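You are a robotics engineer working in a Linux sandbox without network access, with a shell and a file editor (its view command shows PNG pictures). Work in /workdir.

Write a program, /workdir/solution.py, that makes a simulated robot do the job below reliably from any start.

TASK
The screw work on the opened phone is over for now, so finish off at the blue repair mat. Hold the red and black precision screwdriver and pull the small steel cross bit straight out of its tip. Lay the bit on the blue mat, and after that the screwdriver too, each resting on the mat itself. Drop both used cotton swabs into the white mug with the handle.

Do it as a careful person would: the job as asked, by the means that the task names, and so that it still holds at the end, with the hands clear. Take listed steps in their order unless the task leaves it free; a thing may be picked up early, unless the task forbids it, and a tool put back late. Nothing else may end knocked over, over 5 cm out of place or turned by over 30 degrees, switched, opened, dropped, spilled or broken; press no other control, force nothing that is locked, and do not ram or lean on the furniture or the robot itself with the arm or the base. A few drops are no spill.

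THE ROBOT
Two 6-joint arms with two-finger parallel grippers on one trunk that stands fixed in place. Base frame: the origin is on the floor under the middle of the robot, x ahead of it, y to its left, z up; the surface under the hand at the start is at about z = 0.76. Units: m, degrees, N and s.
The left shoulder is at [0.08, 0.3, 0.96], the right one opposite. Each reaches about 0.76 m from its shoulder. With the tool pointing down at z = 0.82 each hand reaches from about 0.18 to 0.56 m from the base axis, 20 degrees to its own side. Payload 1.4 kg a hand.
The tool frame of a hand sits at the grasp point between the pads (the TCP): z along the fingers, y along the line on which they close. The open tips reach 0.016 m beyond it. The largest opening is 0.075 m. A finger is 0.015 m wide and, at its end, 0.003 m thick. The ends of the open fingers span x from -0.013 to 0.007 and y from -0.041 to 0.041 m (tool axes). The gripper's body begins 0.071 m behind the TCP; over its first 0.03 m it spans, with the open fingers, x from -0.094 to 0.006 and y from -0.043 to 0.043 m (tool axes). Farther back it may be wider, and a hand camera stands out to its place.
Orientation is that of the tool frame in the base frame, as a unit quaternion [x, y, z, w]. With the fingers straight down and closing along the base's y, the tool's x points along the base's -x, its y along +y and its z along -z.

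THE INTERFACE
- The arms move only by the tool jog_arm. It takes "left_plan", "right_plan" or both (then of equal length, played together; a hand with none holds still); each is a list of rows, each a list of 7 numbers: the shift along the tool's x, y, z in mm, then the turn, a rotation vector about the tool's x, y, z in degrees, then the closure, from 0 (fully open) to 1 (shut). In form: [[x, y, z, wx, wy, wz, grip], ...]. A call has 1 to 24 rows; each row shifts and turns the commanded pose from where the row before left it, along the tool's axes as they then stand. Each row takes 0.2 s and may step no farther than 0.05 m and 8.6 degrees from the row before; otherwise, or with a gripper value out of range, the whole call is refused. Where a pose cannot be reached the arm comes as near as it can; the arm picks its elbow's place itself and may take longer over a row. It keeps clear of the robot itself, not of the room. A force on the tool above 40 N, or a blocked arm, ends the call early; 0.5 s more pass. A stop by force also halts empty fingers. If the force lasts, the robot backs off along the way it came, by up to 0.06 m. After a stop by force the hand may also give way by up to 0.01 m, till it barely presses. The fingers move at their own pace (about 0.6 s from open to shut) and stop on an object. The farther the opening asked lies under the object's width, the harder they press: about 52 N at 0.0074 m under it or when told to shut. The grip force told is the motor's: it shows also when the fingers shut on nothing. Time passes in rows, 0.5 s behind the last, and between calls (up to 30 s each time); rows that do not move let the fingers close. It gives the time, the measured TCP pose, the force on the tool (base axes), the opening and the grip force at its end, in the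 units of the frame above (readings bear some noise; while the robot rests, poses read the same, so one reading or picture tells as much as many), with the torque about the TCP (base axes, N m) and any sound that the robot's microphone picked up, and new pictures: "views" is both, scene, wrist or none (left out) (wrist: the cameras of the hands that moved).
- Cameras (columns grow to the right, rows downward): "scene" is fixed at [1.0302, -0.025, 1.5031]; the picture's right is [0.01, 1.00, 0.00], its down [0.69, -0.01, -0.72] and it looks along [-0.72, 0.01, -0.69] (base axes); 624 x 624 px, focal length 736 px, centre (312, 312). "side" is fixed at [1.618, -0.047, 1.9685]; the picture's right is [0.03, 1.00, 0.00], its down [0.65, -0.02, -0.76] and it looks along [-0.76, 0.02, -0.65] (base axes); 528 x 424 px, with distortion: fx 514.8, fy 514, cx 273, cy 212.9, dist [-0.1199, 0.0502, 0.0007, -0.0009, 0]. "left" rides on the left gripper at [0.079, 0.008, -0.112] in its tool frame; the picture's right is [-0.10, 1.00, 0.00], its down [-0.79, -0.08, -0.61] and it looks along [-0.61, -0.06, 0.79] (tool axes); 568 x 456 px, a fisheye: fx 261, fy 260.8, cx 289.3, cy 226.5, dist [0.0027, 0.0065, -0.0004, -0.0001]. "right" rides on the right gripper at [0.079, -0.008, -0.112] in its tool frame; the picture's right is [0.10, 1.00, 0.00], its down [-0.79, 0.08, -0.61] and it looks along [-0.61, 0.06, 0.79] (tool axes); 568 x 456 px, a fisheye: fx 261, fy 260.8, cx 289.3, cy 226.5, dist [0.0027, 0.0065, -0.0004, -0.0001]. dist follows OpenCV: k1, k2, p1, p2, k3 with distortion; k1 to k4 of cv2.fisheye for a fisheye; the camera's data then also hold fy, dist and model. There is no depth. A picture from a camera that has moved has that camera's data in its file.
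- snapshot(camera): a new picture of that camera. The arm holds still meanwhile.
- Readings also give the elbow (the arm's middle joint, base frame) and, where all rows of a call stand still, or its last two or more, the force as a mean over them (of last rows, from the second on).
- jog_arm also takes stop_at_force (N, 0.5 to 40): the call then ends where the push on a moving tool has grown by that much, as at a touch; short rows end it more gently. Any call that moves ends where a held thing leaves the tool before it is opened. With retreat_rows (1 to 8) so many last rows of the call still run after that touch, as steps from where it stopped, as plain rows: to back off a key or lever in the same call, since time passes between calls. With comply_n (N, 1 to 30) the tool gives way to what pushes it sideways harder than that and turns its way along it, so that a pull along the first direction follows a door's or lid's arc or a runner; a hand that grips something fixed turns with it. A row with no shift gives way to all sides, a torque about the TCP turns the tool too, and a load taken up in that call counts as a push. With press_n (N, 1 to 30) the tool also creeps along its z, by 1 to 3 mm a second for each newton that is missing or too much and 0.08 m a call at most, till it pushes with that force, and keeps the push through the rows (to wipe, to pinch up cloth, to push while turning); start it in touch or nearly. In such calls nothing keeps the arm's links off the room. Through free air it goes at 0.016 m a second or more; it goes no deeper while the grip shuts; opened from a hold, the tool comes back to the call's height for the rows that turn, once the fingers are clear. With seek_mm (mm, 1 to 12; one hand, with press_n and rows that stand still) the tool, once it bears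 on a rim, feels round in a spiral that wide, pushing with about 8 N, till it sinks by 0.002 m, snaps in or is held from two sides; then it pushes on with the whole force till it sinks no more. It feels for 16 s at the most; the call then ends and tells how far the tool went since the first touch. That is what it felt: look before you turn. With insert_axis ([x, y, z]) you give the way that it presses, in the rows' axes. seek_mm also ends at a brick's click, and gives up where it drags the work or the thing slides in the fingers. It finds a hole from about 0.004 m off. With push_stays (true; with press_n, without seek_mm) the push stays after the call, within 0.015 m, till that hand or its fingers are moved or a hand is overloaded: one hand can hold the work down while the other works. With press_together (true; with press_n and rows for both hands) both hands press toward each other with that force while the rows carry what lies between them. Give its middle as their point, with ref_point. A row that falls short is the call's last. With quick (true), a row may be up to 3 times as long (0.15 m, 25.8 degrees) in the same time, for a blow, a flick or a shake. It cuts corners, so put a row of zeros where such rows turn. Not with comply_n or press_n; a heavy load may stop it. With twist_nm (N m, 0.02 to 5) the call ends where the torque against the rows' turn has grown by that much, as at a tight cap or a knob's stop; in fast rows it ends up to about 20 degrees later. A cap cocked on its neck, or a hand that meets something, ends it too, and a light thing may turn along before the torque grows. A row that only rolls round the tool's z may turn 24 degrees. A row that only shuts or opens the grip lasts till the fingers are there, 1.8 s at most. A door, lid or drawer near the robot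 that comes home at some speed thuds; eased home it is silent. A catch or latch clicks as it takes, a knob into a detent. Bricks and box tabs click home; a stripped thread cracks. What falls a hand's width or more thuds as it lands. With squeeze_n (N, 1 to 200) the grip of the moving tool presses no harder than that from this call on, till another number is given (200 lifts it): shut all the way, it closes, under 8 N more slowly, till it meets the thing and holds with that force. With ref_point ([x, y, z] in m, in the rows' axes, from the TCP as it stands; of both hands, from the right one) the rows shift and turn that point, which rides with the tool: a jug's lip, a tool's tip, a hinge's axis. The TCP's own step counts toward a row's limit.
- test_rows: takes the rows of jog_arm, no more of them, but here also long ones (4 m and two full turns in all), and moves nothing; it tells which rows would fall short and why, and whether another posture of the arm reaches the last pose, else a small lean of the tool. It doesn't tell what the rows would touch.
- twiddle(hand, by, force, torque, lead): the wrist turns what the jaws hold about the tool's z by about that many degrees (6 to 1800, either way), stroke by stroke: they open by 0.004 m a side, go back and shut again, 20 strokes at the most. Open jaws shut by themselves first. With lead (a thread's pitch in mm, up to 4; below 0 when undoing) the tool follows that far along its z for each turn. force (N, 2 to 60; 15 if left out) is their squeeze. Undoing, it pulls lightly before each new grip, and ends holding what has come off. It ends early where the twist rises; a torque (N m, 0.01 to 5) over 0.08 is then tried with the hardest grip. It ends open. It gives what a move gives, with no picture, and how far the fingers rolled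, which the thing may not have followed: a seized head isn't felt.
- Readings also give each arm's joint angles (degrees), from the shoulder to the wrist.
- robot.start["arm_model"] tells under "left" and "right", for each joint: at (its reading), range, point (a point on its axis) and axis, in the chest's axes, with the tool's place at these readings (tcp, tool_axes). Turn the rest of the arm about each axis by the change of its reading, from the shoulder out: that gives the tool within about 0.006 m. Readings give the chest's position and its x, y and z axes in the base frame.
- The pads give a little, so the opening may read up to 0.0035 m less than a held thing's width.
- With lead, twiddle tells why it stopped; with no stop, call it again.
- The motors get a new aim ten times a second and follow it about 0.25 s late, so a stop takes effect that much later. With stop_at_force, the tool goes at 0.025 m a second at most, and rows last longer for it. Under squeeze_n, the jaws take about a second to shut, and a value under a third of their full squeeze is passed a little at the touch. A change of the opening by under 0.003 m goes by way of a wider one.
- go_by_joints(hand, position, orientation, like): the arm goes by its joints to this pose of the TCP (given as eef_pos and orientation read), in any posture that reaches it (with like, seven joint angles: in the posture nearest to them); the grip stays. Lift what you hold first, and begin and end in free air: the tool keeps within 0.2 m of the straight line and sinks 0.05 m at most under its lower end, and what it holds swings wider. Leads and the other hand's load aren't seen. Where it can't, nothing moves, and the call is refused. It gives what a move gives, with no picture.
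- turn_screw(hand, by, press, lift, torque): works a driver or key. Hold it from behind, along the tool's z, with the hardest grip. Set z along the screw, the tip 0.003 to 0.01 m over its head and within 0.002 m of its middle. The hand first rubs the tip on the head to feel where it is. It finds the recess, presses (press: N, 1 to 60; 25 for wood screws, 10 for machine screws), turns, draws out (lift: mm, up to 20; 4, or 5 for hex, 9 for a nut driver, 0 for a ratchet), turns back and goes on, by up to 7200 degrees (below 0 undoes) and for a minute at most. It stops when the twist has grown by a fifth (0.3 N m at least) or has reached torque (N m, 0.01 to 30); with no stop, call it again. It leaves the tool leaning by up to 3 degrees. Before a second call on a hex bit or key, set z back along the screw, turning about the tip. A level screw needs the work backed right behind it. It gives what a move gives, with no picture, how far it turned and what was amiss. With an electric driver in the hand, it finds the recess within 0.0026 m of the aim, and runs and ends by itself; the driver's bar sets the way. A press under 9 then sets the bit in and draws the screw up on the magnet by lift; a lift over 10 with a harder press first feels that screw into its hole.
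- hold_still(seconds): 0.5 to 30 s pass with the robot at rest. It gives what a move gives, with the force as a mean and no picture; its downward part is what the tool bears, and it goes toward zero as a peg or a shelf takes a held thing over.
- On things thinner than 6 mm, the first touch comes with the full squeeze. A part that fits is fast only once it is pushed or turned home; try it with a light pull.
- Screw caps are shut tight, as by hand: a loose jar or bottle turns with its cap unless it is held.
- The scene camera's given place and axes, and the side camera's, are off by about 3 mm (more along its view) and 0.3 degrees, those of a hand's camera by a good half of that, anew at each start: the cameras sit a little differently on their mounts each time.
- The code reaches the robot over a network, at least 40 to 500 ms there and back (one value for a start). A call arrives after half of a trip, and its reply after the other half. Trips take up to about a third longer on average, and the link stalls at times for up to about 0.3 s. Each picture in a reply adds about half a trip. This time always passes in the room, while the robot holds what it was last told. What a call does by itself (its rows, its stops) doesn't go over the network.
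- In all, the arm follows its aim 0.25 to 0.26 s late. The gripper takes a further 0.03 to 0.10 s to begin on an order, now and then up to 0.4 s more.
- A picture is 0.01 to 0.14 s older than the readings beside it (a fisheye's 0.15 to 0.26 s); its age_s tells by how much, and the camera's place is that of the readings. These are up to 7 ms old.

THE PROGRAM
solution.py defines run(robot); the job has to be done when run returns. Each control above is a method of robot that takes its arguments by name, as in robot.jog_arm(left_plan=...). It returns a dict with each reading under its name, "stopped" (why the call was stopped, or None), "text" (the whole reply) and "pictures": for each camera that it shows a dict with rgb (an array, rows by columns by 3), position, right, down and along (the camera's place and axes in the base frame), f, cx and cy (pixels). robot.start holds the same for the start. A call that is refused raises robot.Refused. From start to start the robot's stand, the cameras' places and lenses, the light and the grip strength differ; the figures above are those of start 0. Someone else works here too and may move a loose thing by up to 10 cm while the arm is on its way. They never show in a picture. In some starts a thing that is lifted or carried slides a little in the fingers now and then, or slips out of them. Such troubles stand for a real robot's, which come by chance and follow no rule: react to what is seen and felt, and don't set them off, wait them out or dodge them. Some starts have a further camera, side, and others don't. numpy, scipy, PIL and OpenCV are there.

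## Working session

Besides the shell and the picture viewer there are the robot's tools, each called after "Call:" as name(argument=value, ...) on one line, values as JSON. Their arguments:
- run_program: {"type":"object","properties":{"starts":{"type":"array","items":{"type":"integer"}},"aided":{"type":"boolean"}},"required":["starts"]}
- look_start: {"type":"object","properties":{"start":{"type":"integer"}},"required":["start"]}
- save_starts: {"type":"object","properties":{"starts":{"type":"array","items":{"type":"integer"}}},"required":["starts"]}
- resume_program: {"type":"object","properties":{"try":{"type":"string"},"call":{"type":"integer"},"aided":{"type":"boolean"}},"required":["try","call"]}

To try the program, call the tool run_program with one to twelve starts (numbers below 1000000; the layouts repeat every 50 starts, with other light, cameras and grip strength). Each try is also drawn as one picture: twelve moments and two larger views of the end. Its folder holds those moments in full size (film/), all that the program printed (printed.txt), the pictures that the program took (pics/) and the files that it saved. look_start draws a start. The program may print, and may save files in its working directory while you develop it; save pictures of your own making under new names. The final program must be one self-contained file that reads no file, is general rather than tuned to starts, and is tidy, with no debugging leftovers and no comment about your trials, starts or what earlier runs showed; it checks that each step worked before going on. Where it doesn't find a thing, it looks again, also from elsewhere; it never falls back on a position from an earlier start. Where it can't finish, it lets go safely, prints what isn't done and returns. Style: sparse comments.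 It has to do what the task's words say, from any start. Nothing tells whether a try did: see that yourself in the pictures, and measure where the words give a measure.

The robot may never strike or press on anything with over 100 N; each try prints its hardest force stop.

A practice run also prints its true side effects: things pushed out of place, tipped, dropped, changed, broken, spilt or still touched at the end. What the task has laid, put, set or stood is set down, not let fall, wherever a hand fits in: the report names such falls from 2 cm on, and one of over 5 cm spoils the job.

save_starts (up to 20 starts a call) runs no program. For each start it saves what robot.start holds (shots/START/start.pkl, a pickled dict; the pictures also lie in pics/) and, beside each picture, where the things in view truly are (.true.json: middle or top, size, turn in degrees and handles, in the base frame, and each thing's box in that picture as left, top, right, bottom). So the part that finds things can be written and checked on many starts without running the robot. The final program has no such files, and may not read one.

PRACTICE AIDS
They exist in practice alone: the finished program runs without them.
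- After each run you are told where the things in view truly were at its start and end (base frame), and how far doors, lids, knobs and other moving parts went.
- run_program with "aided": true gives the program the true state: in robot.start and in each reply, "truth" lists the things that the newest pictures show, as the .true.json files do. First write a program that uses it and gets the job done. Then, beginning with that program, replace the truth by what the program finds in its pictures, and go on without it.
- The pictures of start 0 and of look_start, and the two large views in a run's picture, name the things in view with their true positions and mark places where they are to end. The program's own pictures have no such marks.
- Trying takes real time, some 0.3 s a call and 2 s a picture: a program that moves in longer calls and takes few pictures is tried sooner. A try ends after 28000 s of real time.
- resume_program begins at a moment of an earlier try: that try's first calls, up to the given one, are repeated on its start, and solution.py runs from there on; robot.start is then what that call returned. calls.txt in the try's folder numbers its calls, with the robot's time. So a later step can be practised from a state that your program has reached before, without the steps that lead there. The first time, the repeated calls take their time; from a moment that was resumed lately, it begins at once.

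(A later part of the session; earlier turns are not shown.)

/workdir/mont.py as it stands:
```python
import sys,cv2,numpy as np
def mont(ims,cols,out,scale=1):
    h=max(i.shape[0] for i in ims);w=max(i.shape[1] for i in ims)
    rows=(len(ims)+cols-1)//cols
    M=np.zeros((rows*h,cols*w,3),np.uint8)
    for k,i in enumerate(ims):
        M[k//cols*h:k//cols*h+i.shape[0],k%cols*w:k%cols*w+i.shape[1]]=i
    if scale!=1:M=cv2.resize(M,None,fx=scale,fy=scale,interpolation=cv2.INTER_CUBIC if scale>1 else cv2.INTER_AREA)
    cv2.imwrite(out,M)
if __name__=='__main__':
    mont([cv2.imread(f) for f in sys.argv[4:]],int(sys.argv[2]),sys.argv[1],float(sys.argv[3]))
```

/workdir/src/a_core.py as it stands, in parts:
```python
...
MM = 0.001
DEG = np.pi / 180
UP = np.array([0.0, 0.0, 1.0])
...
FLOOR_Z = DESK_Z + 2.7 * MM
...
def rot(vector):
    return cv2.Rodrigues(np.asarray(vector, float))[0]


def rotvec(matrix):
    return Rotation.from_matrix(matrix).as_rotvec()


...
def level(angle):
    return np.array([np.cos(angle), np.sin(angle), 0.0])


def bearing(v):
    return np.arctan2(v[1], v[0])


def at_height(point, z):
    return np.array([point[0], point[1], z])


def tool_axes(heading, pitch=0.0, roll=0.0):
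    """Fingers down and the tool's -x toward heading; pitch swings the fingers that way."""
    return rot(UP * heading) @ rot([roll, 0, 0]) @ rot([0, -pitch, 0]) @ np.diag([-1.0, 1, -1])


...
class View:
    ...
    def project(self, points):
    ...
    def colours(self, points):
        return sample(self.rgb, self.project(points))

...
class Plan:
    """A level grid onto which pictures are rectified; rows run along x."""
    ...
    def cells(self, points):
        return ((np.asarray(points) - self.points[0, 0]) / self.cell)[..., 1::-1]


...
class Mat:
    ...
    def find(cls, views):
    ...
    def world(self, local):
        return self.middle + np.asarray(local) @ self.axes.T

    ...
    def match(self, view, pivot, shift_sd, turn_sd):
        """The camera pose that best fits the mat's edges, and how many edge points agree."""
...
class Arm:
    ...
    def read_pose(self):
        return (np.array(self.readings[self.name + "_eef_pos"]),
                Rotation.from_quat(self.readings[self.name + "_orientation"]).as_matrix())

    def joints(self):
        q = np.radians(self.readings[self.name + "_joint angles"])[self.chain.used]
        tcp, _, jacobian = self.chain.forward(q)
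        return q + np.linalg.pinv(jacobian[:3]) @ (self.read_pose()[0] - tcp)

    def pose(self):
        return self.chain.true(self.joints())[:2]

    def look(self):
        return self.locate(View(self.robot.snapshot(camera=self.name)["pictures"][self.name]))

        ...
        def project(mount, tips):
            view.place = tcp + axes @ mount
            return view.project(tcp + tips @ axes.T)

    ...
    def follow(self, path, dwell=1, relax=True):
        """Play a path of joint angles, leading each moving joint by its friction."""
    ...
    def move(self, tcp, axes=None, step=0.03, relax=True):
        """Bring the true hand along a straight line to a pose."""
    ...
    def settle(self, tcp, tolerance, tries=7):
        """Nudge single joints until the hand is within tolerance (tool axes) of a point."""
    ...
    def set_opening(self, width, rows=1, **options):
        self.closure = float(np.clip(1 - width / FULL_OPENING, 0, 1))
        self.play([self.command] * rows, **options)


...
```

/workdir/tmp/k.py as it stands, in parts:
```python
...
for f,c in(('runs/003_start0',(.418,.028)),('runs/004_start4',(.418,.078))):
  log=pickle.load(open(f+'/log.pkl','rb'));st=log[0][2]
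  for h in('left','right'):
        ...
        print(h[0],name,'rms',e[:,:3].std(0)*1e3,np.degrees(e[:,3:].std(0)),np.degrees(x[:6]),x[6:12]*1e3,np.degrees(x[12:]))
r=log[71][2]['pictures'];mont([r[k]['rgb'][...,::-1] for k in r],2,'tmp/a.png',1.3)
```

```bash
cd /workdir; cat > dev/e3.py <<'E'


def run(robot):
    readings = dict(robot.start)
    scene = View(readings['pictures']['scene']); mat = Mat.find([scene])
    L, R = (Arm(robot, n, readings, mat) for n in ('left', 'right'))
    for a in (L, R): a.move(a.pose()[0] + 0.06*UP)
    L.move(mat.world([.02, .13, .17]), tool_axes(-25*DEG, 10*DEG)); L.look()
    L.closure = 0.6
    L.move(mat.world([-.02, .135, .07]), tool_axes(-25*DEG, 0)); L.look()
    R.move(mat.world([-.03, -.12, .09]), tool_axes(0)); R.look()
    R.closure = 0.5
    R.move(mat.world([0, -.09, .06]), tool_axes(0)); R.look()
    d = mat.axes @ level(92.7*DEG); c = mat.world([-.141, -.244, 0]); g = c - 0.015*d
    A = tool_axes(bearing(-d))
    R.move(at_height(g, .83), A); R.look()
    R.move(at_height(g, .805), A, step=.01); R.look()
    R.settle(at_height(g, .805), np.array([2, 1.5, 3])*MM)
    R.move(at_height(g, .7785), A, step=.008); R.look()
    R.settle(at_height(g, .7785), np.array([2, 1, 1.2])*MM)
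    R.set_opening(0, squeeze_n=40)
    R.move(at_height(g, .81), A, step=.01); R.look()
    B = mat.world([.02, -.06, .045])
    RA = tool_axes(-15*DEG, 0, 40*DEG); tip = RA[:, 0]
    R.move(mat.world([.02, -.12, .06]), tool_axes(-15*DEG, 0, 10*DEG)); R.look()
    R.move(B - RA @ [.0695, 0, .0075], RA); R.look()
    p, RA = R.pose(); B = p + RA @ [.0695, 0, .0075]
    LA = tool_axes(-15*DEG, 15*DEG, -45*DEG)
    G = B + .009*tip - LA @ [0, 0, .012]
    L.closure = 1 - 22/75
    L.move(G - LA[:, 2]*.06, LA); L.look(); R.look()
    L.move(G - LA[:, 2]*.018, LA, step=.012); L.look(); R.look()
    L.settle(G - LA[:, 2]*.018, np.array([.7, .7, 1.5])*MM)
    L.move(G, LA, step=.006)
    L.settle(G, np.array([.5, .5, 1])*MM); L.look(); R.look()
    p, RA = R.pose(); B = p + RA @ [.0695, 0, .0075]
    G = B + .009*tip - LA @ [0, 0, .012]
    L.settle(G, np.array([.5, .5, 1])*MM)
    L.set_opening(0, squeeze_n=30); L.look(); R.look()
    robot.snapshot(camera='scene')
    L.move(L.pose()[0] + .025*tip, step=.004); L.look(); R.look()
    LA = tool_axes(-15*DEG, 15*DEG)
    P = mat.world([.03, .13, 0])
    L.move(at_height(P, .81), LA); L.look()
    L.move(at_height(P, FLOOR_Z+.0165), LA, step=.008); L.settle(at_height(P, FLOOR_Z+.017), np.array([4, 4, 1.])*MM); L.look()
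    L.set_opening(.012)
    L.move(at_height(P, .82), LA, step=.01); L.look()
    P = mat.world([.02, -.125, 0]); RA = tool_axes(20*DEG)
    R.move(at_height(P, .81), RA); R.look()
    R.move(at_height(P, FLOOR_Z+.0165), RA, step=.008); R.look()
    R.set_opening(.03)
    R.move(at_height(P, .83), RA, step=.01); R.look()
    robot.snapshot(camera='scene')
E
cat src/a_core.py dev/e3.py dev/logwrap.py > solution.py
```

```text
(no output)
```

Call:
run_program(starts=[11], aided=true)

```text
start 11: the program ran to its end; ended at 33 s after 20 calls; force stops 0; side effects: none; picture: runs/005_start11/film.png
truly, at the start (base frame, m): precision screwdriver middle [0.327, -0.166, 0.772], turned 10.0 degrees; silicone repair mat middle [0.468, 0.078, 0.763], turned -90.0 degrees; used cotton swab middle [0.509, 0.087, 0.765], turned -69.0 degrees; mug middle [0.708, 0.054, 0.808], turned -90.0 degrees; used cotton swab middle [0.47, 0.149, 0.765], turned 147.0 degrees; pry pick middle [0.41, 0.398, 0.855], turned -80.0 degrees; plastic spacer frame middle [0.445, 0.388, 0.857], turned -100.0 degrees; foam pad case lid middle [0.428, 0.395, 0.851], turned to -0.0 degrees (shut 0.0, open 170.0); black foam pad middle [0.428, 0.395, 0.837], turned -109.0 degrees; foam pad case middle [0.428, 0.395, 0.84], turned -109.0 degrees; pry pick case lid middle [0.432, 0.411, 0.873], turned to -0.0 degrees (shut 0.0, open 170.0); pry pick case middle [0.432, 0.411, 0.862], turned -109.0 degrees; thin black cable middle [0.373, -0.25, 0.763]; cracker middle [0.471, -0.365, 0.789], turned -133.0 degrees; cracker middle [0.47, -0.362, 0.784], turned -129.0 degrees; pry pick middle [0.415, 0.437, 0.855], turned 60.0 degrees
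truly, at the end (base frame, m): precision screwdriver middle [0.321, -0.168, 0.772], turned 9.0 degrees; silicone repair mat middle [0.468, 0.078, 0.763], turned -90.0 degrees; used cotton swab middle [0.509, 0.087, 0.765], turned -69.0 degrees; mug middle [0.708, 0.054, 0.808], turned -90.0 degrees; used cotton swab middle [0.47, 0.149, 0.765], turned 147.0 degrees; screwdriver swivel cap middle [0.324, -0.234, 0.769], turned to 0.0 degrees (shut 0.0, open 360.0); cross bit middle [0.319, -0.109, 0.775], turned 9.0 degrees; star bit middle [0.428, 0.23, 0.765], turned 117.0 degrees; thin black cable middle [0.373, -0.25, 0.763]; back cover middle [0.389, 0.162, 0.769], turned 70.0 degrees; sensor ribbon middle [0.411, 0.103, 0.775]; scouring pad middle [0.549, 0.295, 0.77]; job slip middle [0.573, 0.185, 0.764], its own corners [[0.553, 0.215, 0.763], [0.552, 0.155, 0.763], [0.592, 0.155, 0.763], [0.593, 0.215, 0.763]], 100% lying open; battery bracket middle [0.438, 0.071, 0.77], turned -90.0 degrees; tiny screw middle [0.414, -0.059, 0.763], turned -60.0 degrees; tweezer leaf middle [0.39, -0.039, 0.767], turned to 3.2 degrees (shut 3.0, open 0.0)
truly, parts that move: foam pad case lid turns from 0 (shut) to 170 (open) degrees: -0 at the start, -0 to -0 on the way, -0 at the end; pry pick case lid turns from 0 (shut) to 170 (open) degrees: -0 at the start, -0 to -0 on the way, -0 at the end; multimeter box lid turns from 0 (shut) to 150 (open) degrees: -0 at the start, -0 to -0 on the way, -0 at the end; tweezer leaf turns from 3 (shut) to 0 (open) degrees: 3.2 at the start, 3.2 to 3.2 on the way, 3.2 at the end; screwdriver swivel cap turns from 0 (shut) to 360 (open) degrees: 0 at the start, 0 to 1.4 on the way, 0 at the end
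Traceback (most recent call last):
  File "solution.py", line 587, in run
    _run(_L)
    ~~~~^^^^
  File "solution.py", line 510, in run
    R.move(at_height(g, .81), A, step=.01); R.look()
    ~~~~~~^^^^^^^^^^^^^^^^^^^^^^^^^^^^^^^^
  File "solution.py", line 575, in _mv
    _move(self, tcp, *a, **k); r = self.readings
    ~~~~~^^^^^^^^^^^^^^^^^^^^
  File "solution.py", line 452, in move
    self.follow(path, relax=relax)
    ~~~~~~~~~~~^^^^^^^^^^^^^^^^^^^
  File "solution.py", line 433, in follow
    self.play([self.chain.forward(q)[:2] for q in aims])
    ~~~~~~~~~^^^^^^^^^^^^^^^^^^^^^^^^^^^^^^^^^^^^^^^^^^^
  File "solution.py", line 424, in play
    raise Interrupted(f"the {self.name} arm stopped: {reply['stopped']}")
<run_path>.Interrupted: the right arm stopped: stopped in row 8 (right hand): the held thing left the tool; the commanded pose is now the measured one
```

```bash
cd /workdir; R=$(ls -d runs/* | tail -1); cat $R/dbg.txt
```

```text
[1] move left [0.393 0.302 0.945] err [-0.4  0.2  1.8] F [-0.8, 0.0, -0.7] op 0.0749 t 2.2
[2] move right [ 0.391 -0.302  0.945] err [-0.2  0.4  1.9] F [0.9, -0.2, 0.3] op 0.0749 t 4.2
[3] move left [0.485 0.207 0.936] err [ 1.8  0.1 -1.4] F [3.9, -1.7, 2.3] op 0.0749 t 6.8
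[4] look left True tcp [0.4881 0.2073 0.9332] jump [ 0.7  0.2 -1.5] [ 0.   0.4 -0.1] mount [-0.8 -0.7 -0.7] 2
[5] move left [0.445 0.212 0.836] err [-1.6  1.1  0.1] F [-4.5, 1.3, -0.9] op 0.0298 t 9.4
[6] look left True tcp [0.4439 0.2143 0.8375] jump [-0.1  1.2  1.4] [ 0.1 -0.3  0.1] mount [-1.3 -1.1  0.3] 3
[7] move right [ 0.435 -0.043  0.856] err [1.  1.1 0.8] F [0.1, -0.1, 0.3] op 0.0749 t 13.2
[8] look right True tcp [ 0.4341 -0.0492  0.861 ] jump [-2.4 -7.2  4.2] [-0.7  0.6  0.1] mount [ 0.7 -0.6  0.3] 1
[9] move right [ 0.465 -0.013  0.826] err [-2.2 -2.8 -4.9] F [-7.2, -5.6, -1.5] op 0.0379 t 15.8
[10] look right True tcp [ 0.4428 -0.0297  0.8033] jump [-20.5 -13.9 -17.7] [-2.3  3.6 -0. ] mount [ 1.3 -0.3 -0.8] 2
[11] move right [ 0.325 -0.182  0.83 ] err [ 0.3 -1.  -0.9] F [0.6, 0.9, 0.2] op 0.0379 t 20.8
[12] look right True tcp [ 0.3227 -0.1853  0.8311] jump [-2.8 -2.3  2. ] [-3.6 -1.1 -0. ] mount [ 1.3 -0.3 -0.8] 2
[13] move right [ 0.325 -0.182  0.805] err [-1.6 -0.6 -2.2] F [-0.3, 0.8, -1.9] op 0.0379 t 23.2
[14] look right True tcp [ 0.3201 -0.186   0.8042] jump [-3.5 -3.3  1.3] [ 1.3 -0.9  0.1] mount [ 1.3 -0.3 -0.8] 2
[15] settle right [ 3.7  5.3 -0.7] -> [ 1.5 -1.  -0.2] in 1
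[16] move right [ 0.325 -0.182  0.778] err [-2.8 -0.9 -0.3] F [-0.9, 0.3, -0.8] op 0.0379 t 27.0
[17] look right True tcp [ 0.3209 -0.185   0.7792] jump [-1.5 -2.1  1. ] [ 2.1 -0.3  0. ] mount [ 1.3 -0.3 -0.8] 2
[18] settle right [2.8 4.4 0.8] -> [ 0.2 -0.6  1. ] in 1
[19] grip right (0,) {'squeeze_n': 40} 0.0154 34.0
[20] cpu 1.043904135
[20] NOTE 20 stopped in row 8 (right hand): the held thing left the tool; the commanded pose is now the measured one
```

```bash
cd /workdir; cat > show.py <<'E'
import sys,pickle,glob;sys.path[:0]=['src','.']
from a_core import *
from mont import mont
def load(run):
    f=glob.glob(f'runs/{int(run):03d}_*')[0];return pickle.load(open(f+'/log.pkl','rb'))
if __name__=='__main__':
    log,kept=load(sys.argv[1]);ims=[]
    crop=[int(x) for x in sys.argv[5].split(',')] if len(sys.argv)>5 else None
    for i in sys.argv[2].split(','):
        for k,p in log[int(i)][2]['pictures'].items():
            im=p['rgb'][...,::-1].copy()
            if crop:im=im[crop[1]:crop[3],crop[0]:crop[2]].copy()
            cv2.putText(im,i+k[0],(2,12),0,.4,(0,255,0));ims.append(im)
    mont(ims,int(sys.argv[3]),'tmp/a.png',float(sys.argv[4]))
E
python3 show.py 5 8,10,14,17 2 1.2; python3 - <<'E'
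from show import *
log,k=load(5)
print(log[19][2]['text'][:900]);print(log[20][2]['text'][:900]);print(np.round(log[20][1]['right_plan'],1))
E
```

```text
clock: 30.3
left_eef_pos: [0.449, 0.2148, 0.8366]
left_orientation: [0.228, 0.973, 0.012, -0.016]
left_contact_force: [-2.2, 1.5, -0.6]
left_mean force: [-2.4, 0.74, -0.31]
left_wrist_torque: [-0.02, 0.03, -0.05]
left_opening: 0.0298
left_grip_force: 0.0
left_joint angles: [14.2, 45.1, 0.0, 75.1, 61.7, 91.3, -12.2]
left_elbow: [0.2599, 0.2493, 1.147]
right_eef_pos: [0.3204, -0.1714, 0.7854]
right_orientation: [0.672, 0.737, 0.07, 0.022]
right_contact_force: [2.5, 1.8, 0.0]
right_mean force: [1.66, 0.72, -0.21]
right_wrist_torque: [-0.06, 0.04, 0.0]
right_opening: 0.0154
right_grip_force: 34.0
right_joint angles: [16.6, 14.2, 0.0, 140.4, 17.2, 88.0, 101.5]
right_elbow: [0.1408, -0.276, 1.216]
right joints allow a turn about the tool's z of: [10.0, -230.0]
chest position: [0.0002, -0.0001, 0.9601]
chest axes: [[1.0, 0.0, 0.0], [0.0, 1.0, 0.0], [0.0, 0.0, 1.0]]
clock: 32.5
left_eef_pos: [0.4492, 0.215, 0.8367]
left_orientation: [0.228, 0.973, 0.012, -0.016]
left_contact_force: [0.5, 0.5, 0.7]
left_wrist_torque: [0.0, 0.0, 0.04]
left_opening: 0.0298
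left_grip_force: 0.0
left_joint angles: [14.2, 45.0, 0.0, 75.1, 61.7, 91.3, -12.2]
left_elbow: [0.2599, 0.2493, 1.147]
right_eef_pos: [0.3207, -0.1691, 0.8135]
right_orientation: [0.673, 0.737, 0.053, 0.027]
right_contact_force: [-0.2, -0.6, -1.2]
right_wrist_torque: [0.01, 0.0, 0.01]
right_opening: 0.0
right_grip_force: 40.7
right_joint angles: [18.0, 9.5, 0.0, 136.6, 27.1, 89.8, 102.9]
right_elbow: [0.1199, -0.28, 1.22]
right joints allow a turn about the tool's z of: [10.0, -230.0]
chest position: [0.0002, -0.0001, 0.9601]
chest axes: [[1.0, 0.0, 0.0], [0.0, 1.0, 0.0], [0.0, 0.0, 1.0]]
stopped in row 8 (right hand): the held thing left the tool; the commanded pose is now the measured one
[[ 2.9  5.7 -8.5 -0.9 -0.2 -0.   1. ]
 [ 0.6  1.1 -6.7  0.2 -0.5  0.1  1. ]
 [ 0.5  1.1 -6.8  0.2 -0.5  0.1  1. ]
 [ 0.4  1.1 -6.8  0.2 -0.5  0.1  1. ]
 [ 0.2  0.4 -2.7  0.1 -0.2  0.   1. ]
 [ 0.   0.1 -0.7  0.  -0.1  0.   1. ]
 [ 0.   0.   0.   0.   0.   0.   1. ]
 [-2.3 -3.3  4.6  0.8 -0.   0.1  1. ]]
```

View /workdir/tmp/a.png

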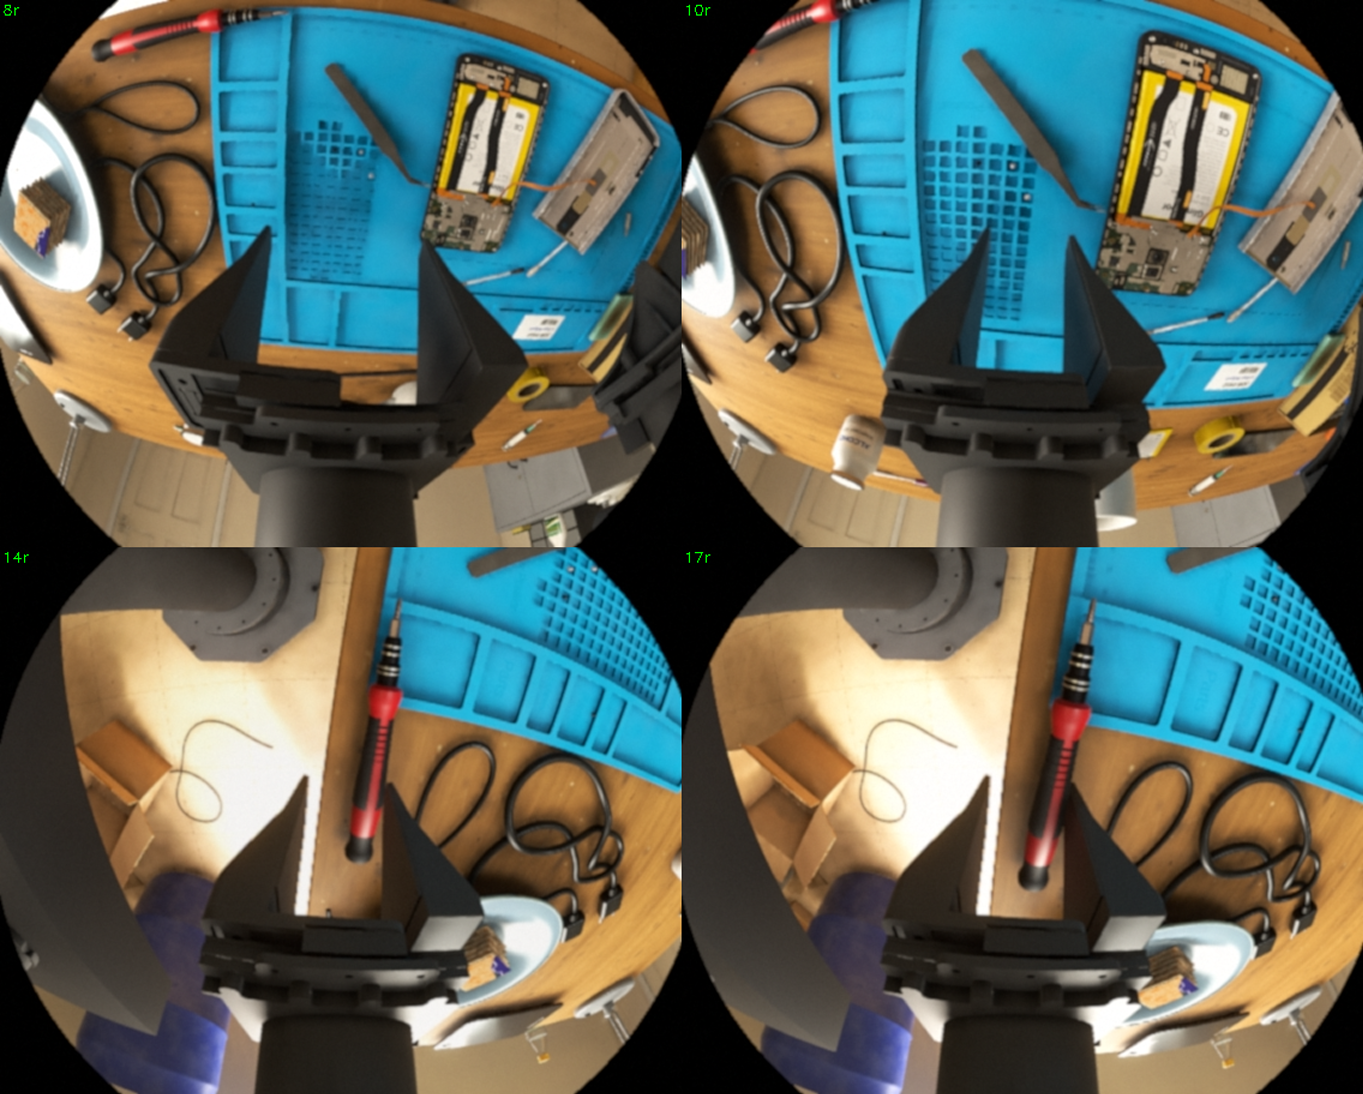

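```bash
cd /workdir; cat > tmp/t.py <<'E'
import sys;sys.path[:0]=['.']
from show import *
np.set_printoptions(precision=4, suppress=True, linewidth=200)
log,kept=load(5);mat=Mat.find([View(log[0][2]['pictures']['scene'])]);print(mat.middle,mat.yaw);ims=[]
for i,n,(h,pl,ax,pose,op,reg) in kept:
    v=View(log[i][2]['pictures'][h]);r=[l[2] for l in log[:i] if 'clock' in l[2]][-1]
    (p,a),ag,tot=mat.match(v,np.array(r[h+'_eef_pos']),.01,.06)
    print(i,h,ag,tot,(p-pl)/MM,rotvec(a@ax.T)/DEG,rotvec(a@v.axes.T)/DEG)
    v.place,v.axes=pl,ax
    im=log[i][2]['pictures'][h]['rgb'][...,::-1].copy()
    for u in v.project(np.r_[mat.outline[0],mat.ridges[0]]):cv2.circle(im,tuple(np.round(u).astype(int)),0,(0,0,255))
    if i in(8,10,17):ims.append(im)
mont(ims,3,'tmp/a.png',1.1)
E
python3 tmp/t.py
```

```text
[0.4655 0.077  0.766 ] 0.0
4 left 617 659 [ 0.0679  0.0104 -0.0083] [-0.0024  0.009  -0.0034] [-1.9891 -1.0935  1.2872]
6 left 424 513 [-0.0472  0.0045 -0.0087] [ 0.0013 -0.0101 -0.0033] [-1.842  -1.4528  1.7073]
8 right 522 662 [-0.0224  0.0175  0.0339] [-0.0011 -0.0008 -0.0015] [-3.3066  6.1107 -2.2402]
10 right 445 535 [-0.0359  0.0144  0.0004] [-0.0029 -0.0064 -0.0006] [-5.8802  9.8015 -2.2965]
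12 right 312 348 [-11.154  -12.826    0.4607] [ 4.1041 -0.8154  0.1199] [-1.0285  6.6174 -2.1321]
14 right 170 236 [-31.3729 -13.0227  -6.6718] [ 4.275  -8.799   1.7897] [ 0.8681 -2.0438 -0.5448]
17 right 128 187 [-25.0282  -7.4118  -4.5579] [ 2.6006 -7.4297  1.9303] [ 1.0629 -0.9167 -0.1633]
```

View /workdir/tmp/a.png

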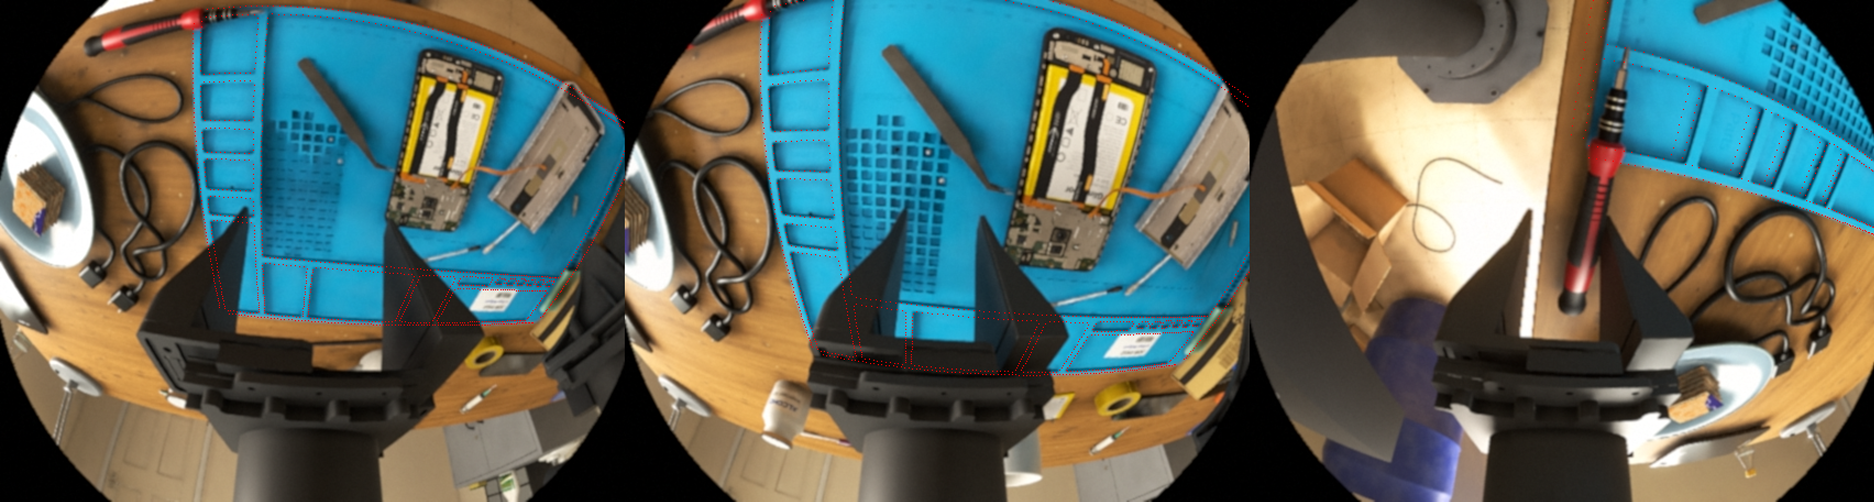

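```bash
cd /workdir; cat > tmp/t.py <<'E'
import sys;sys.path[:0]=['.']
from show import *
np.set_printoptions(precision=2, suppress=True, linewidth=200)
log,kept=load(5);mat=Mat([.468,.078],0)
for i in (0,8,10,12):
    h='right'
    v=View(log[i][2]['pictures'][h]);r=[l[2] for l in log[:i+1] if 'clock' in l[2]][-1];t=np.array(r[h+'_eef_pos'])
    (p,a),ag,tot=mat.match(v,t,.01,.06)
    print(i,ag,tot,(p+a@v.axes.T@(t-v.place)-t)/MM,rotvec(a@v.axes.T)/DEG,r['right_joint angles'],r['right_eef_pos'],r['right_contact_force'],r['right_wrist_torque'],log[i][2]['pictures'][h]['position'])
print(np.round(log[9][1]['right_plan'],1));print(log[9][2]['text'][-400:]);print(log[0][2]['arm_model']['right'])
E
python3 tmp/t.py; ls runs/005_start11/film
```

```text
0 429 489 [-4.04  2.58  1.88] [ 0.58  6.14 -2.4 ] [-0.4, 27.0, 0.0, 93.4, 59.5, 90.3, -0.3] [0.3979, -0.3035, 0.8827] [0.3, 0.3, -0.7] [-0.01, -0.01, 0.04] [ 0.32 -0.31  1.  ]
8 525 656 [ -1.95 -18.62   0.61] [-3.31  6.11 -2.24] [33.0, 50.9, 0.0, 58.1, 64.9, 90.6, 30.8] [0.438, -0.0299, 0.8605] [0.1, -0.1, 0.3] [0.01, -0.02, 0.0] [ 0.35 -0.05  0.96]
10 444 534 [-21.82 -31.21 -16.09] [-5.87  9.83 -2.3 ] [34.2, 67.8, 0.0, 35.4, 70.9, 90.4, 32.0] [0.4651, 0.0019, 0.8196] [-7.2, -5.6, -1.5] [0.0, -0.06, 0.0] [ 0.38 -0.01  0.92]
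12 309 347 [-0.01 -9.15 -6.7 ] [-1.03  6.61 -2.13] [17.2, 3.3, 0.0, 137.9, 30.2, 91.0, 102.2] [0.3161, -0.1788, 0.8333] [0.6, 0.9, 0.2] [-0.03, -0.03, -0.02] [ 0.28 -0.1   0.94]
[[-2.3  7.   8.2  0.   0.6  0.2  0.5]
 [-6.8  8.  10.  -0.2 -0.1 -0.   0.5]
 [-6.6  7.9 10.  -0.2 -0.1 -0.   0.5]
 [-6.4  7.6 10.  -0.2 -0.1 -0.   0.5]
 [-2.5  3.   4.  -0.1 -0.1 -0.   0.5]
 [-0.8  0.5  1.1  0.1 -0.1 -0.   0.5]
 [ 0.   0.   0.   0.   0.   0.   0.5]
 [-2.8 -1.3 -4.4 -0.2 -0.6 -0.1  0.5]]
, 0.046]
right_contact_force: [-7.2, -5.6, -1.5]
right_wrist_torque: [0.0, -0.06, 0.0]
right_opening: 0.0379
right_grip_force: 0.1
right_joint angles: [34.2, 67.8, 0.0, 35.4, 70.9, 90.4, 32.0]
right_elbow: [0.2789, -0.151, 1.0599]
right joints allow a turn about the tool's z of: [80.0, -150.0]
chest position: [0.0002, -0.0001, 0.9601]
chest axes: [[1.0, 0.0, 0.0], [0.0, 1.0, 0.0], [0.0, 0.0, 1.0]]
{'at': [-0.42, 26.98, 0.0, 93.4, 59.51, 90.27, -0.3], 'range': [[-148.0, 173.0], [-88.0, 118.0], [0.0, 0.0], [2.0, 175.0], [-88.0, 88.0], [2.0, 178.0], [-118.0, 118.0]], 'point': [[0.06, -0.3, -0.0409], [0.08, -0.3001, 0.0], [0.08, -0.3001, 0.0], [0.1998, -0.301, 0.2353], [0.4414, -0.3028, 0.1631], [0.4811, -0.3031, 0.0892], [0.4417, -0.303, 0.0538]], 'axis': [[0.0, 0.0, 1.0], [0.0073, 1.0, 0.0], [0.0, 0.0, 0.0], [0.0073, 1.0, 0.0], [0.0073, 1.0, 0.0], [-1.0, 0.0073, -0.0018], [0.0018, -0.0046, -1.0]], 'slides': [False, False, False, False, False, False, False], 'tcp': [0.3979, -0.3035, -0.0772], 'tool_axes': [[-1.0, 0.0021, -0.0018], [0.0021, 1.0, -0.0046], [0.0018, -0.0046, -1.0]]}
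00_0s.png
01_7s.png
02_7s.png
03_13s.png
04_13s.png
05_21s.png
06_21s.png
07_27s.png
08_27s.png
09_32s.png
10_32s.png
11_33s.png
```

View /workdir/runs/005_start11/film.png

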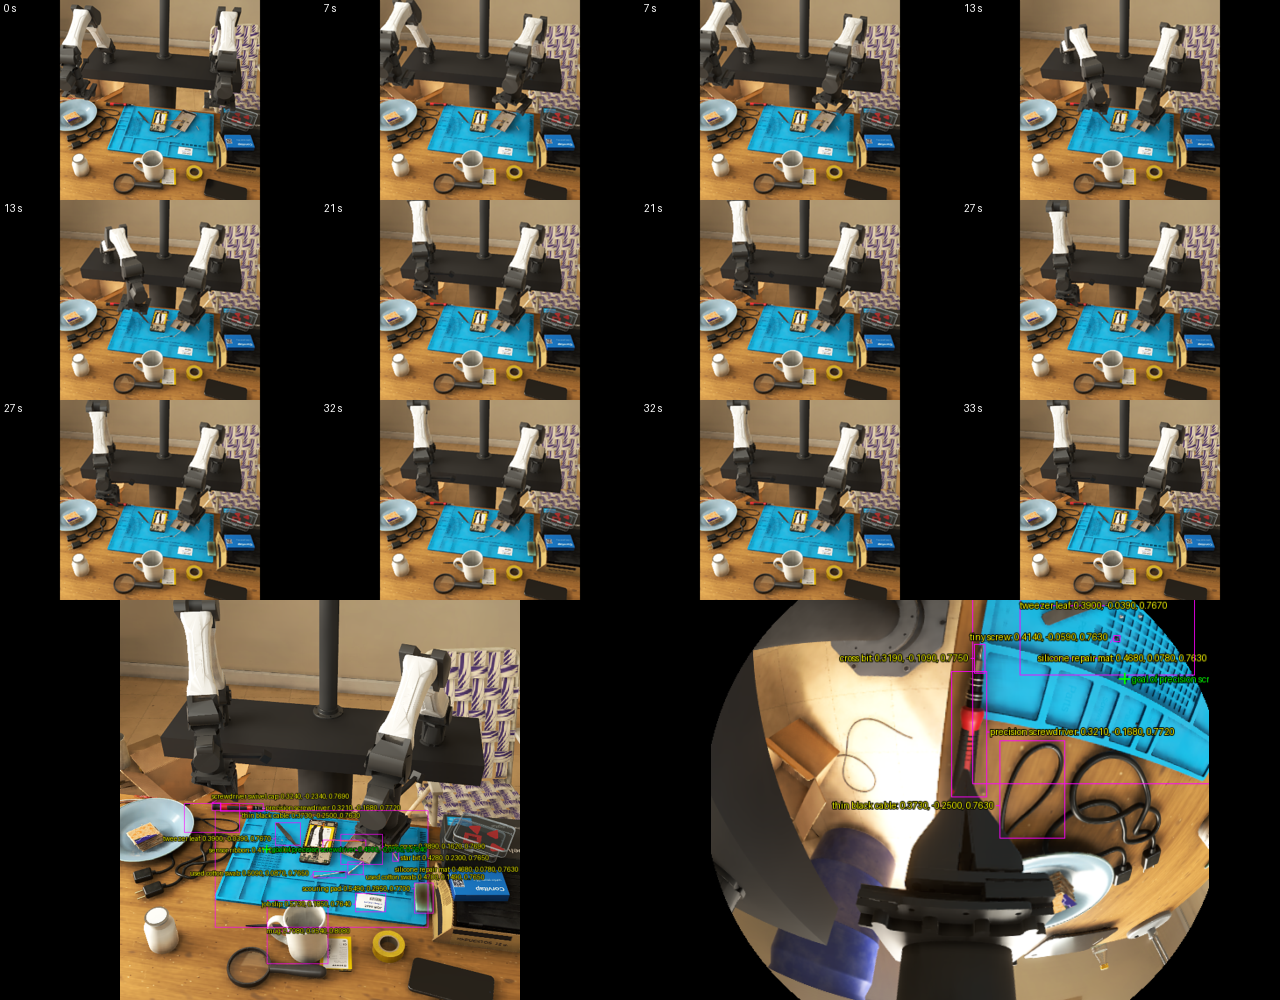

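```bash
cd /workdir; cat > tmp/t.py <<'E'
import sys;sys.path[:0]=['.']
from show import *
np.set_printoptions(precision=4, suppress=True, linewidth=200)
log,kept=load(5);mat=Mat.find([View(log[0][2]['pictures']['scene'])]);ims=[]
plan=Plan(mat.middle,(.17,.25),.0006)
for i,n,(h,pl,ax,pose,op,reg) in kept:
    v=View(log[i][2]['pictures'][h]);v.place,v.axes=pl,ax
    im=v.colours(plan.points)[...,::-1].astype(np.uint8).copy()
    for u in plan.cells(np.r_[mat.outline[0],mat.ridges[0]]):cv2.circle(im,tuple(np.round(u).astype(int)),0,(0,0,255))
    if i in(8,10):ims.append(im)
mont(ims,2,'tmp/a.png',1)
E
python3 tmp/t.py
```

```text
(no output)
```

View /workdir/tmp/a.png

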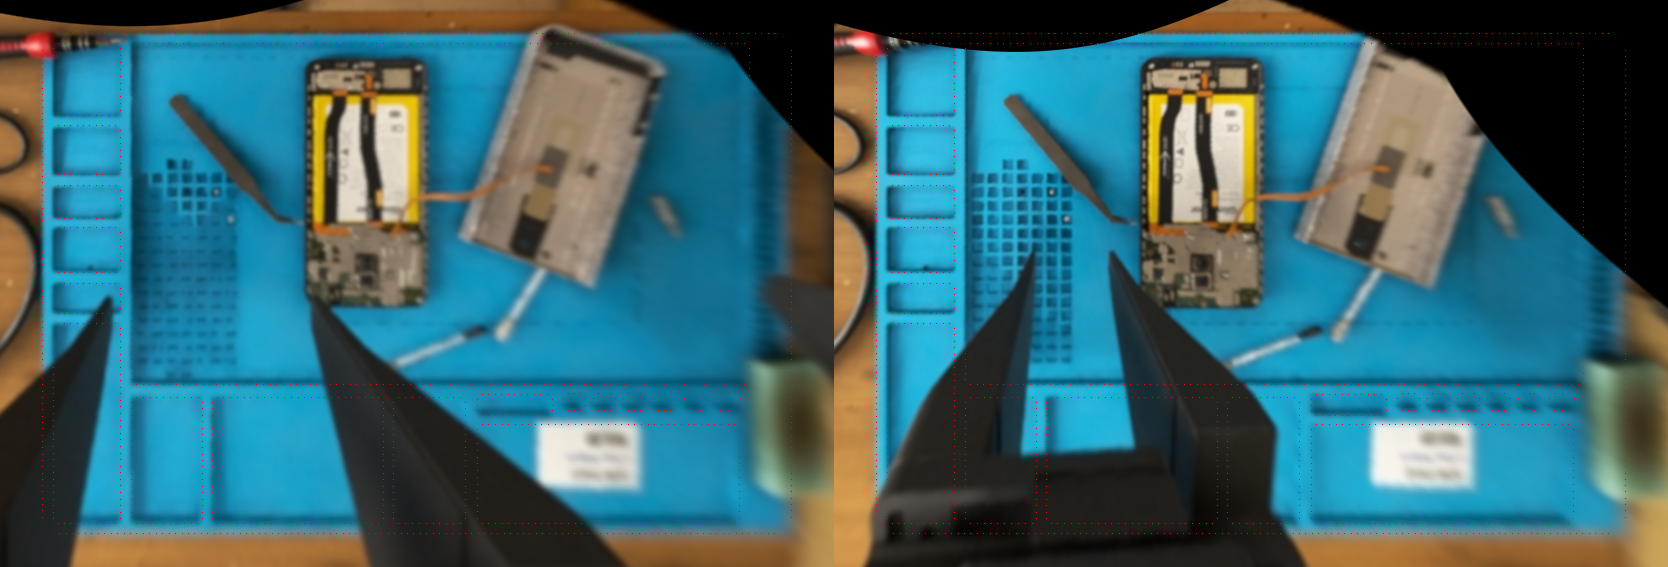

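```bash
cd /workdir; cat > dev/e4.py <<'E'


def run(robot):
    readings = dict(robot.start)
    mat = Mat([.468,.078],0)
    L, R = (Arm(robot, n, readings, mat) for n in ('left', 'right'))
    for a in (L, R): a.move(a.pose()[0] + 0.06*UP)
    def probe(a):
        v = View(robot.snapshot(camera=a.name)['pictures'][a.name]); t = a.read_pose()[0]
        (p, ax), ag, tot = mat.match(v, t, .02, .08)
        Z = rot(UP*bearing(t-a.shoulder))
        print(a.name[0], ag, tot, (Z.T@(p+ax@v.axes.T@(t-v.place)-t)/MM).round(1), (Z.T@rotvec(ax@v.axes.T)/DEG).round(2), readings[a.name+'_joint angles'], readings[a.name+'_contact_force'])
    def go(a, q, n):
        q0 = a.joints(); q = np.array(q)*DEG
        a.follow([q0+(q-q0)*s for s in np.linspace(0, 1, n)])
    go(R, [33, 48, 58, 68, 90.6, 30.8], 14); probe(R)
    for q in ([53, 50, 71], [57, 44, 73], [61, 38, 75], [64, 32, 78], [64, 32, 78], [67, 26, 81], [64, 32, 78], [57, 44, 73], [48, 58, 68], [48, 58, 60], [48, 58, 50], [48, 58, 76], [66, 35, 60], [66, 35, 71]):
        go(R, [33, *q, 90.6, 30.8], 6); probe(R)
    probe(R)
    go(R, [0, 25, 83, 72, 90, 0], 16)
    go(L, [33, 48, 58, 68, 90.6, 30.8], 14); probe(L)
    for q in ([57, 44, 73], [64, 32, 78], [67, 26, 81]):
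        go(L, [33, *q, 90.6, 30.8], 6); probe(L)
E
cat src/a_core.py dev/e4.py dev/logwrap.py > solution.py
```

```text
(no output)
```

Call:
run_program(starts=[11], aided=true)

```text
start 11: the program ran to its end; ended at 22 s after 15 calls; force stops 1, the hardest at 40 N; side effects: none; picture: runs/006_start11/film.png
truly, at the start (base frame, m): precision screwdriver middle [0.327, -0.166, 0.772], turned 10.0 degrees; silicone repair mat middle [0.468, 0.078, 0.763], turned -90.0 degrees; used cotton swab middle [0.509, 0.087, 0.765], turned -69.0 degrees; mug middle [0.708, 0.054, 0.808], turned -90.0 degrees; used cotton swab middle [0.47, 0.149, 0.765], turned 147.0 degrees; pry pick middle [0.41, 0.398, 0.855], turned -80.0 degrees; plastic spacer frame middle [0.445, 0.388, 0.857], turned -100.0 degrees; foam pad case lid middle [0.428, 0.395, 0.851], turned to -0.0 degrees (shut 0.0, open 170.0); black foam pad middle [0.428, 0.395, 0.837], turned -109.0 degrees; foam pad case middle [0.428, 0.395, 0.84], turned -109.0 degrees; pry pick case lid middle [0.432, 0.411, 0.873], turned to -0.0 degrees (shut 0.0, open 170.0); pry pick case middle [0.432, 0.411, 0.862], turned -109.0 degrees; thin black cable middle [0.373, -0.25, 0.763]; cracker middle [0.471, -0.365, 0.789], turned -133.0 degrees; cracker middle [0.47, -0.362, 0.784], turned -129.0 degrees; pry pick middle [0.415, 0.437, 0.855], turned 60.0 degrees
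truly, at the end (base frame, m): precision screwdriver middle [0.327, -0.166, 0.772], turned 10.0 degrees; silicone repair mat middle [0.468, 0.078, 0.763], turned -90.0 degrees; used cotton swab middle [0.509, 0.087, 0.765], turned -69.0 degrees; mug middle [0.708, 0.054, 0.808], turned -90.0 degrees; used cotton swab middle [0.47, 0.149, 0.765], turned 147.0 degrees; flex bracket middle [0.436, 0.038, 0.77], turned -90.0 degrees; sensor ribbon plug middle [0.439, 0.062, 0.77], turned -90.0 degrees; opened phone middle [0.407, 0.047, 0.767], turned -90.0 degrees; tweezer leaf middle [0.39, -0.039, 0.767], turned to 3.2 degrees (shut 3.0, open 0.0); bent tweezers middle [0.395, -0.031, 0.763], turned 41.0 degrees; screen flex cable middle [0.393, 0.028, 0.77], turned -90.0 degrees; battery bracket middle [0.438, 0.071, 0.77], turned -90.0 degrees; phone battery middle [0.395, 0.047, 0.768], turned -90.0 degrees; board flex cable middle [0.393, 0.049, 0.77], turned -90.0 degrees; plastic spacer frame middle [0.445, 0.388, 0.857], turned -100.0 degrees; pry pick middle [0.41, 0.398, 0.855], turned -80.0 degrees
truly, parts that move: foam pad case lid turns from 0 (shut) to 170 (open) degrees: -0 at the start, -0 to -0 on the way, -0 at the end; pry pick case lid turns from 0 (shut) to 170 (open) degrees: -0 at the start, -0 to -0 on the way, -0 at the end; multimeter box lid turns from 0 (shut) to 150 (open) degrees: -0 at the start, -0 to -0 on the way, -0 at the end; tweezer leaf turns from 3 (shut) to 0 (open) degrees: 3.2 at the start, 3.2 to 3.2 on the way, 3.2 at the end
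r 547 675 [-12.4 -14.2   0.3] [ 0.98  6.99 -2.22] [33.0, 48.0, 0.0, 58.6, 67.6, 90.6, 30.7] [3.8, 3.1, 1.2]
r 566 689 [-13.6 -13.8  -0. ] [ 0.9   6.94 -2.2 ] [33.0, 53.5, 0.0, 49.8, 71.0, 90.6, 30.8] [2.7, 1.8, 0.3]
r 537 672 [-15.6 -13.8  -0.5] [ 0.81  6.87 -2.19] [32.9, 57.3, 0.0, 44.1, 72.9, 90.6, 30.7] [2.7, 1.3, 0.7]
r 492 599 [-18.  -13.3  -1.9] [ 0.81  6.66 -2.19] [32.9, 61.3, 0.0, 37.6, 73.3, 90.6, 30.7] [-2.2, -2.1, -1.2]
r 508 577 [-28.2 -13.4  -7.8] [ 0.86  7.33 -2.07] [32.9, 63.5, 0.0, 31.6, 69.9, 90.6, 30.8] [-15.5, -9.6, -5.1]
r 503 573 [-21.3 -13.1  -5. ] [ 0.84  6.01 -2.07] [32.9, 65.0, 0.0, 31.8, 70.9, 90.7, 30.8] [10.1, 6.3, -2.9]
Traceback (most recent call last):
  File "solution.py", line 557, in run
    _run(_L)
    ~~~~^^^^
  File "solution.py", line 506, in run
    go(R, [33, *q, 90.6, 30.8], 6); probe(R)
    ~~^^^^^^^^^^^^^^^^^^^^^^^^^^^^
  File "solution.py", line 503, in go
    a.follow([q0+(q-q0)*s for s in np.linspace(0, 1, n)])
    ~~~~~~~~^^^^^^^^^^^^^^^^^^^^^^^^^^^^^^^^^^^^^^^^^^^^^
  File "solution.py", line 433, in follow
    self.play([self.chain.forward(q)[:2] for q in aims])
    ~~~~~~~~~^^^^^^^^^^^^^^^^^^^^^^^^^^^^^^^^^^^^^^^^^^^
  File "solution.py", line 424, in play
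    raise Interrupted(f"the {self.name} arm stopped: {reply['stopped']}")
<run_path>.Interrupted: the right arm stopped: stopped in row 6 (right hand): the force on the tool passed its limit at 40 N (the readings are from after the stop); the commanded pose is now the measured one
```

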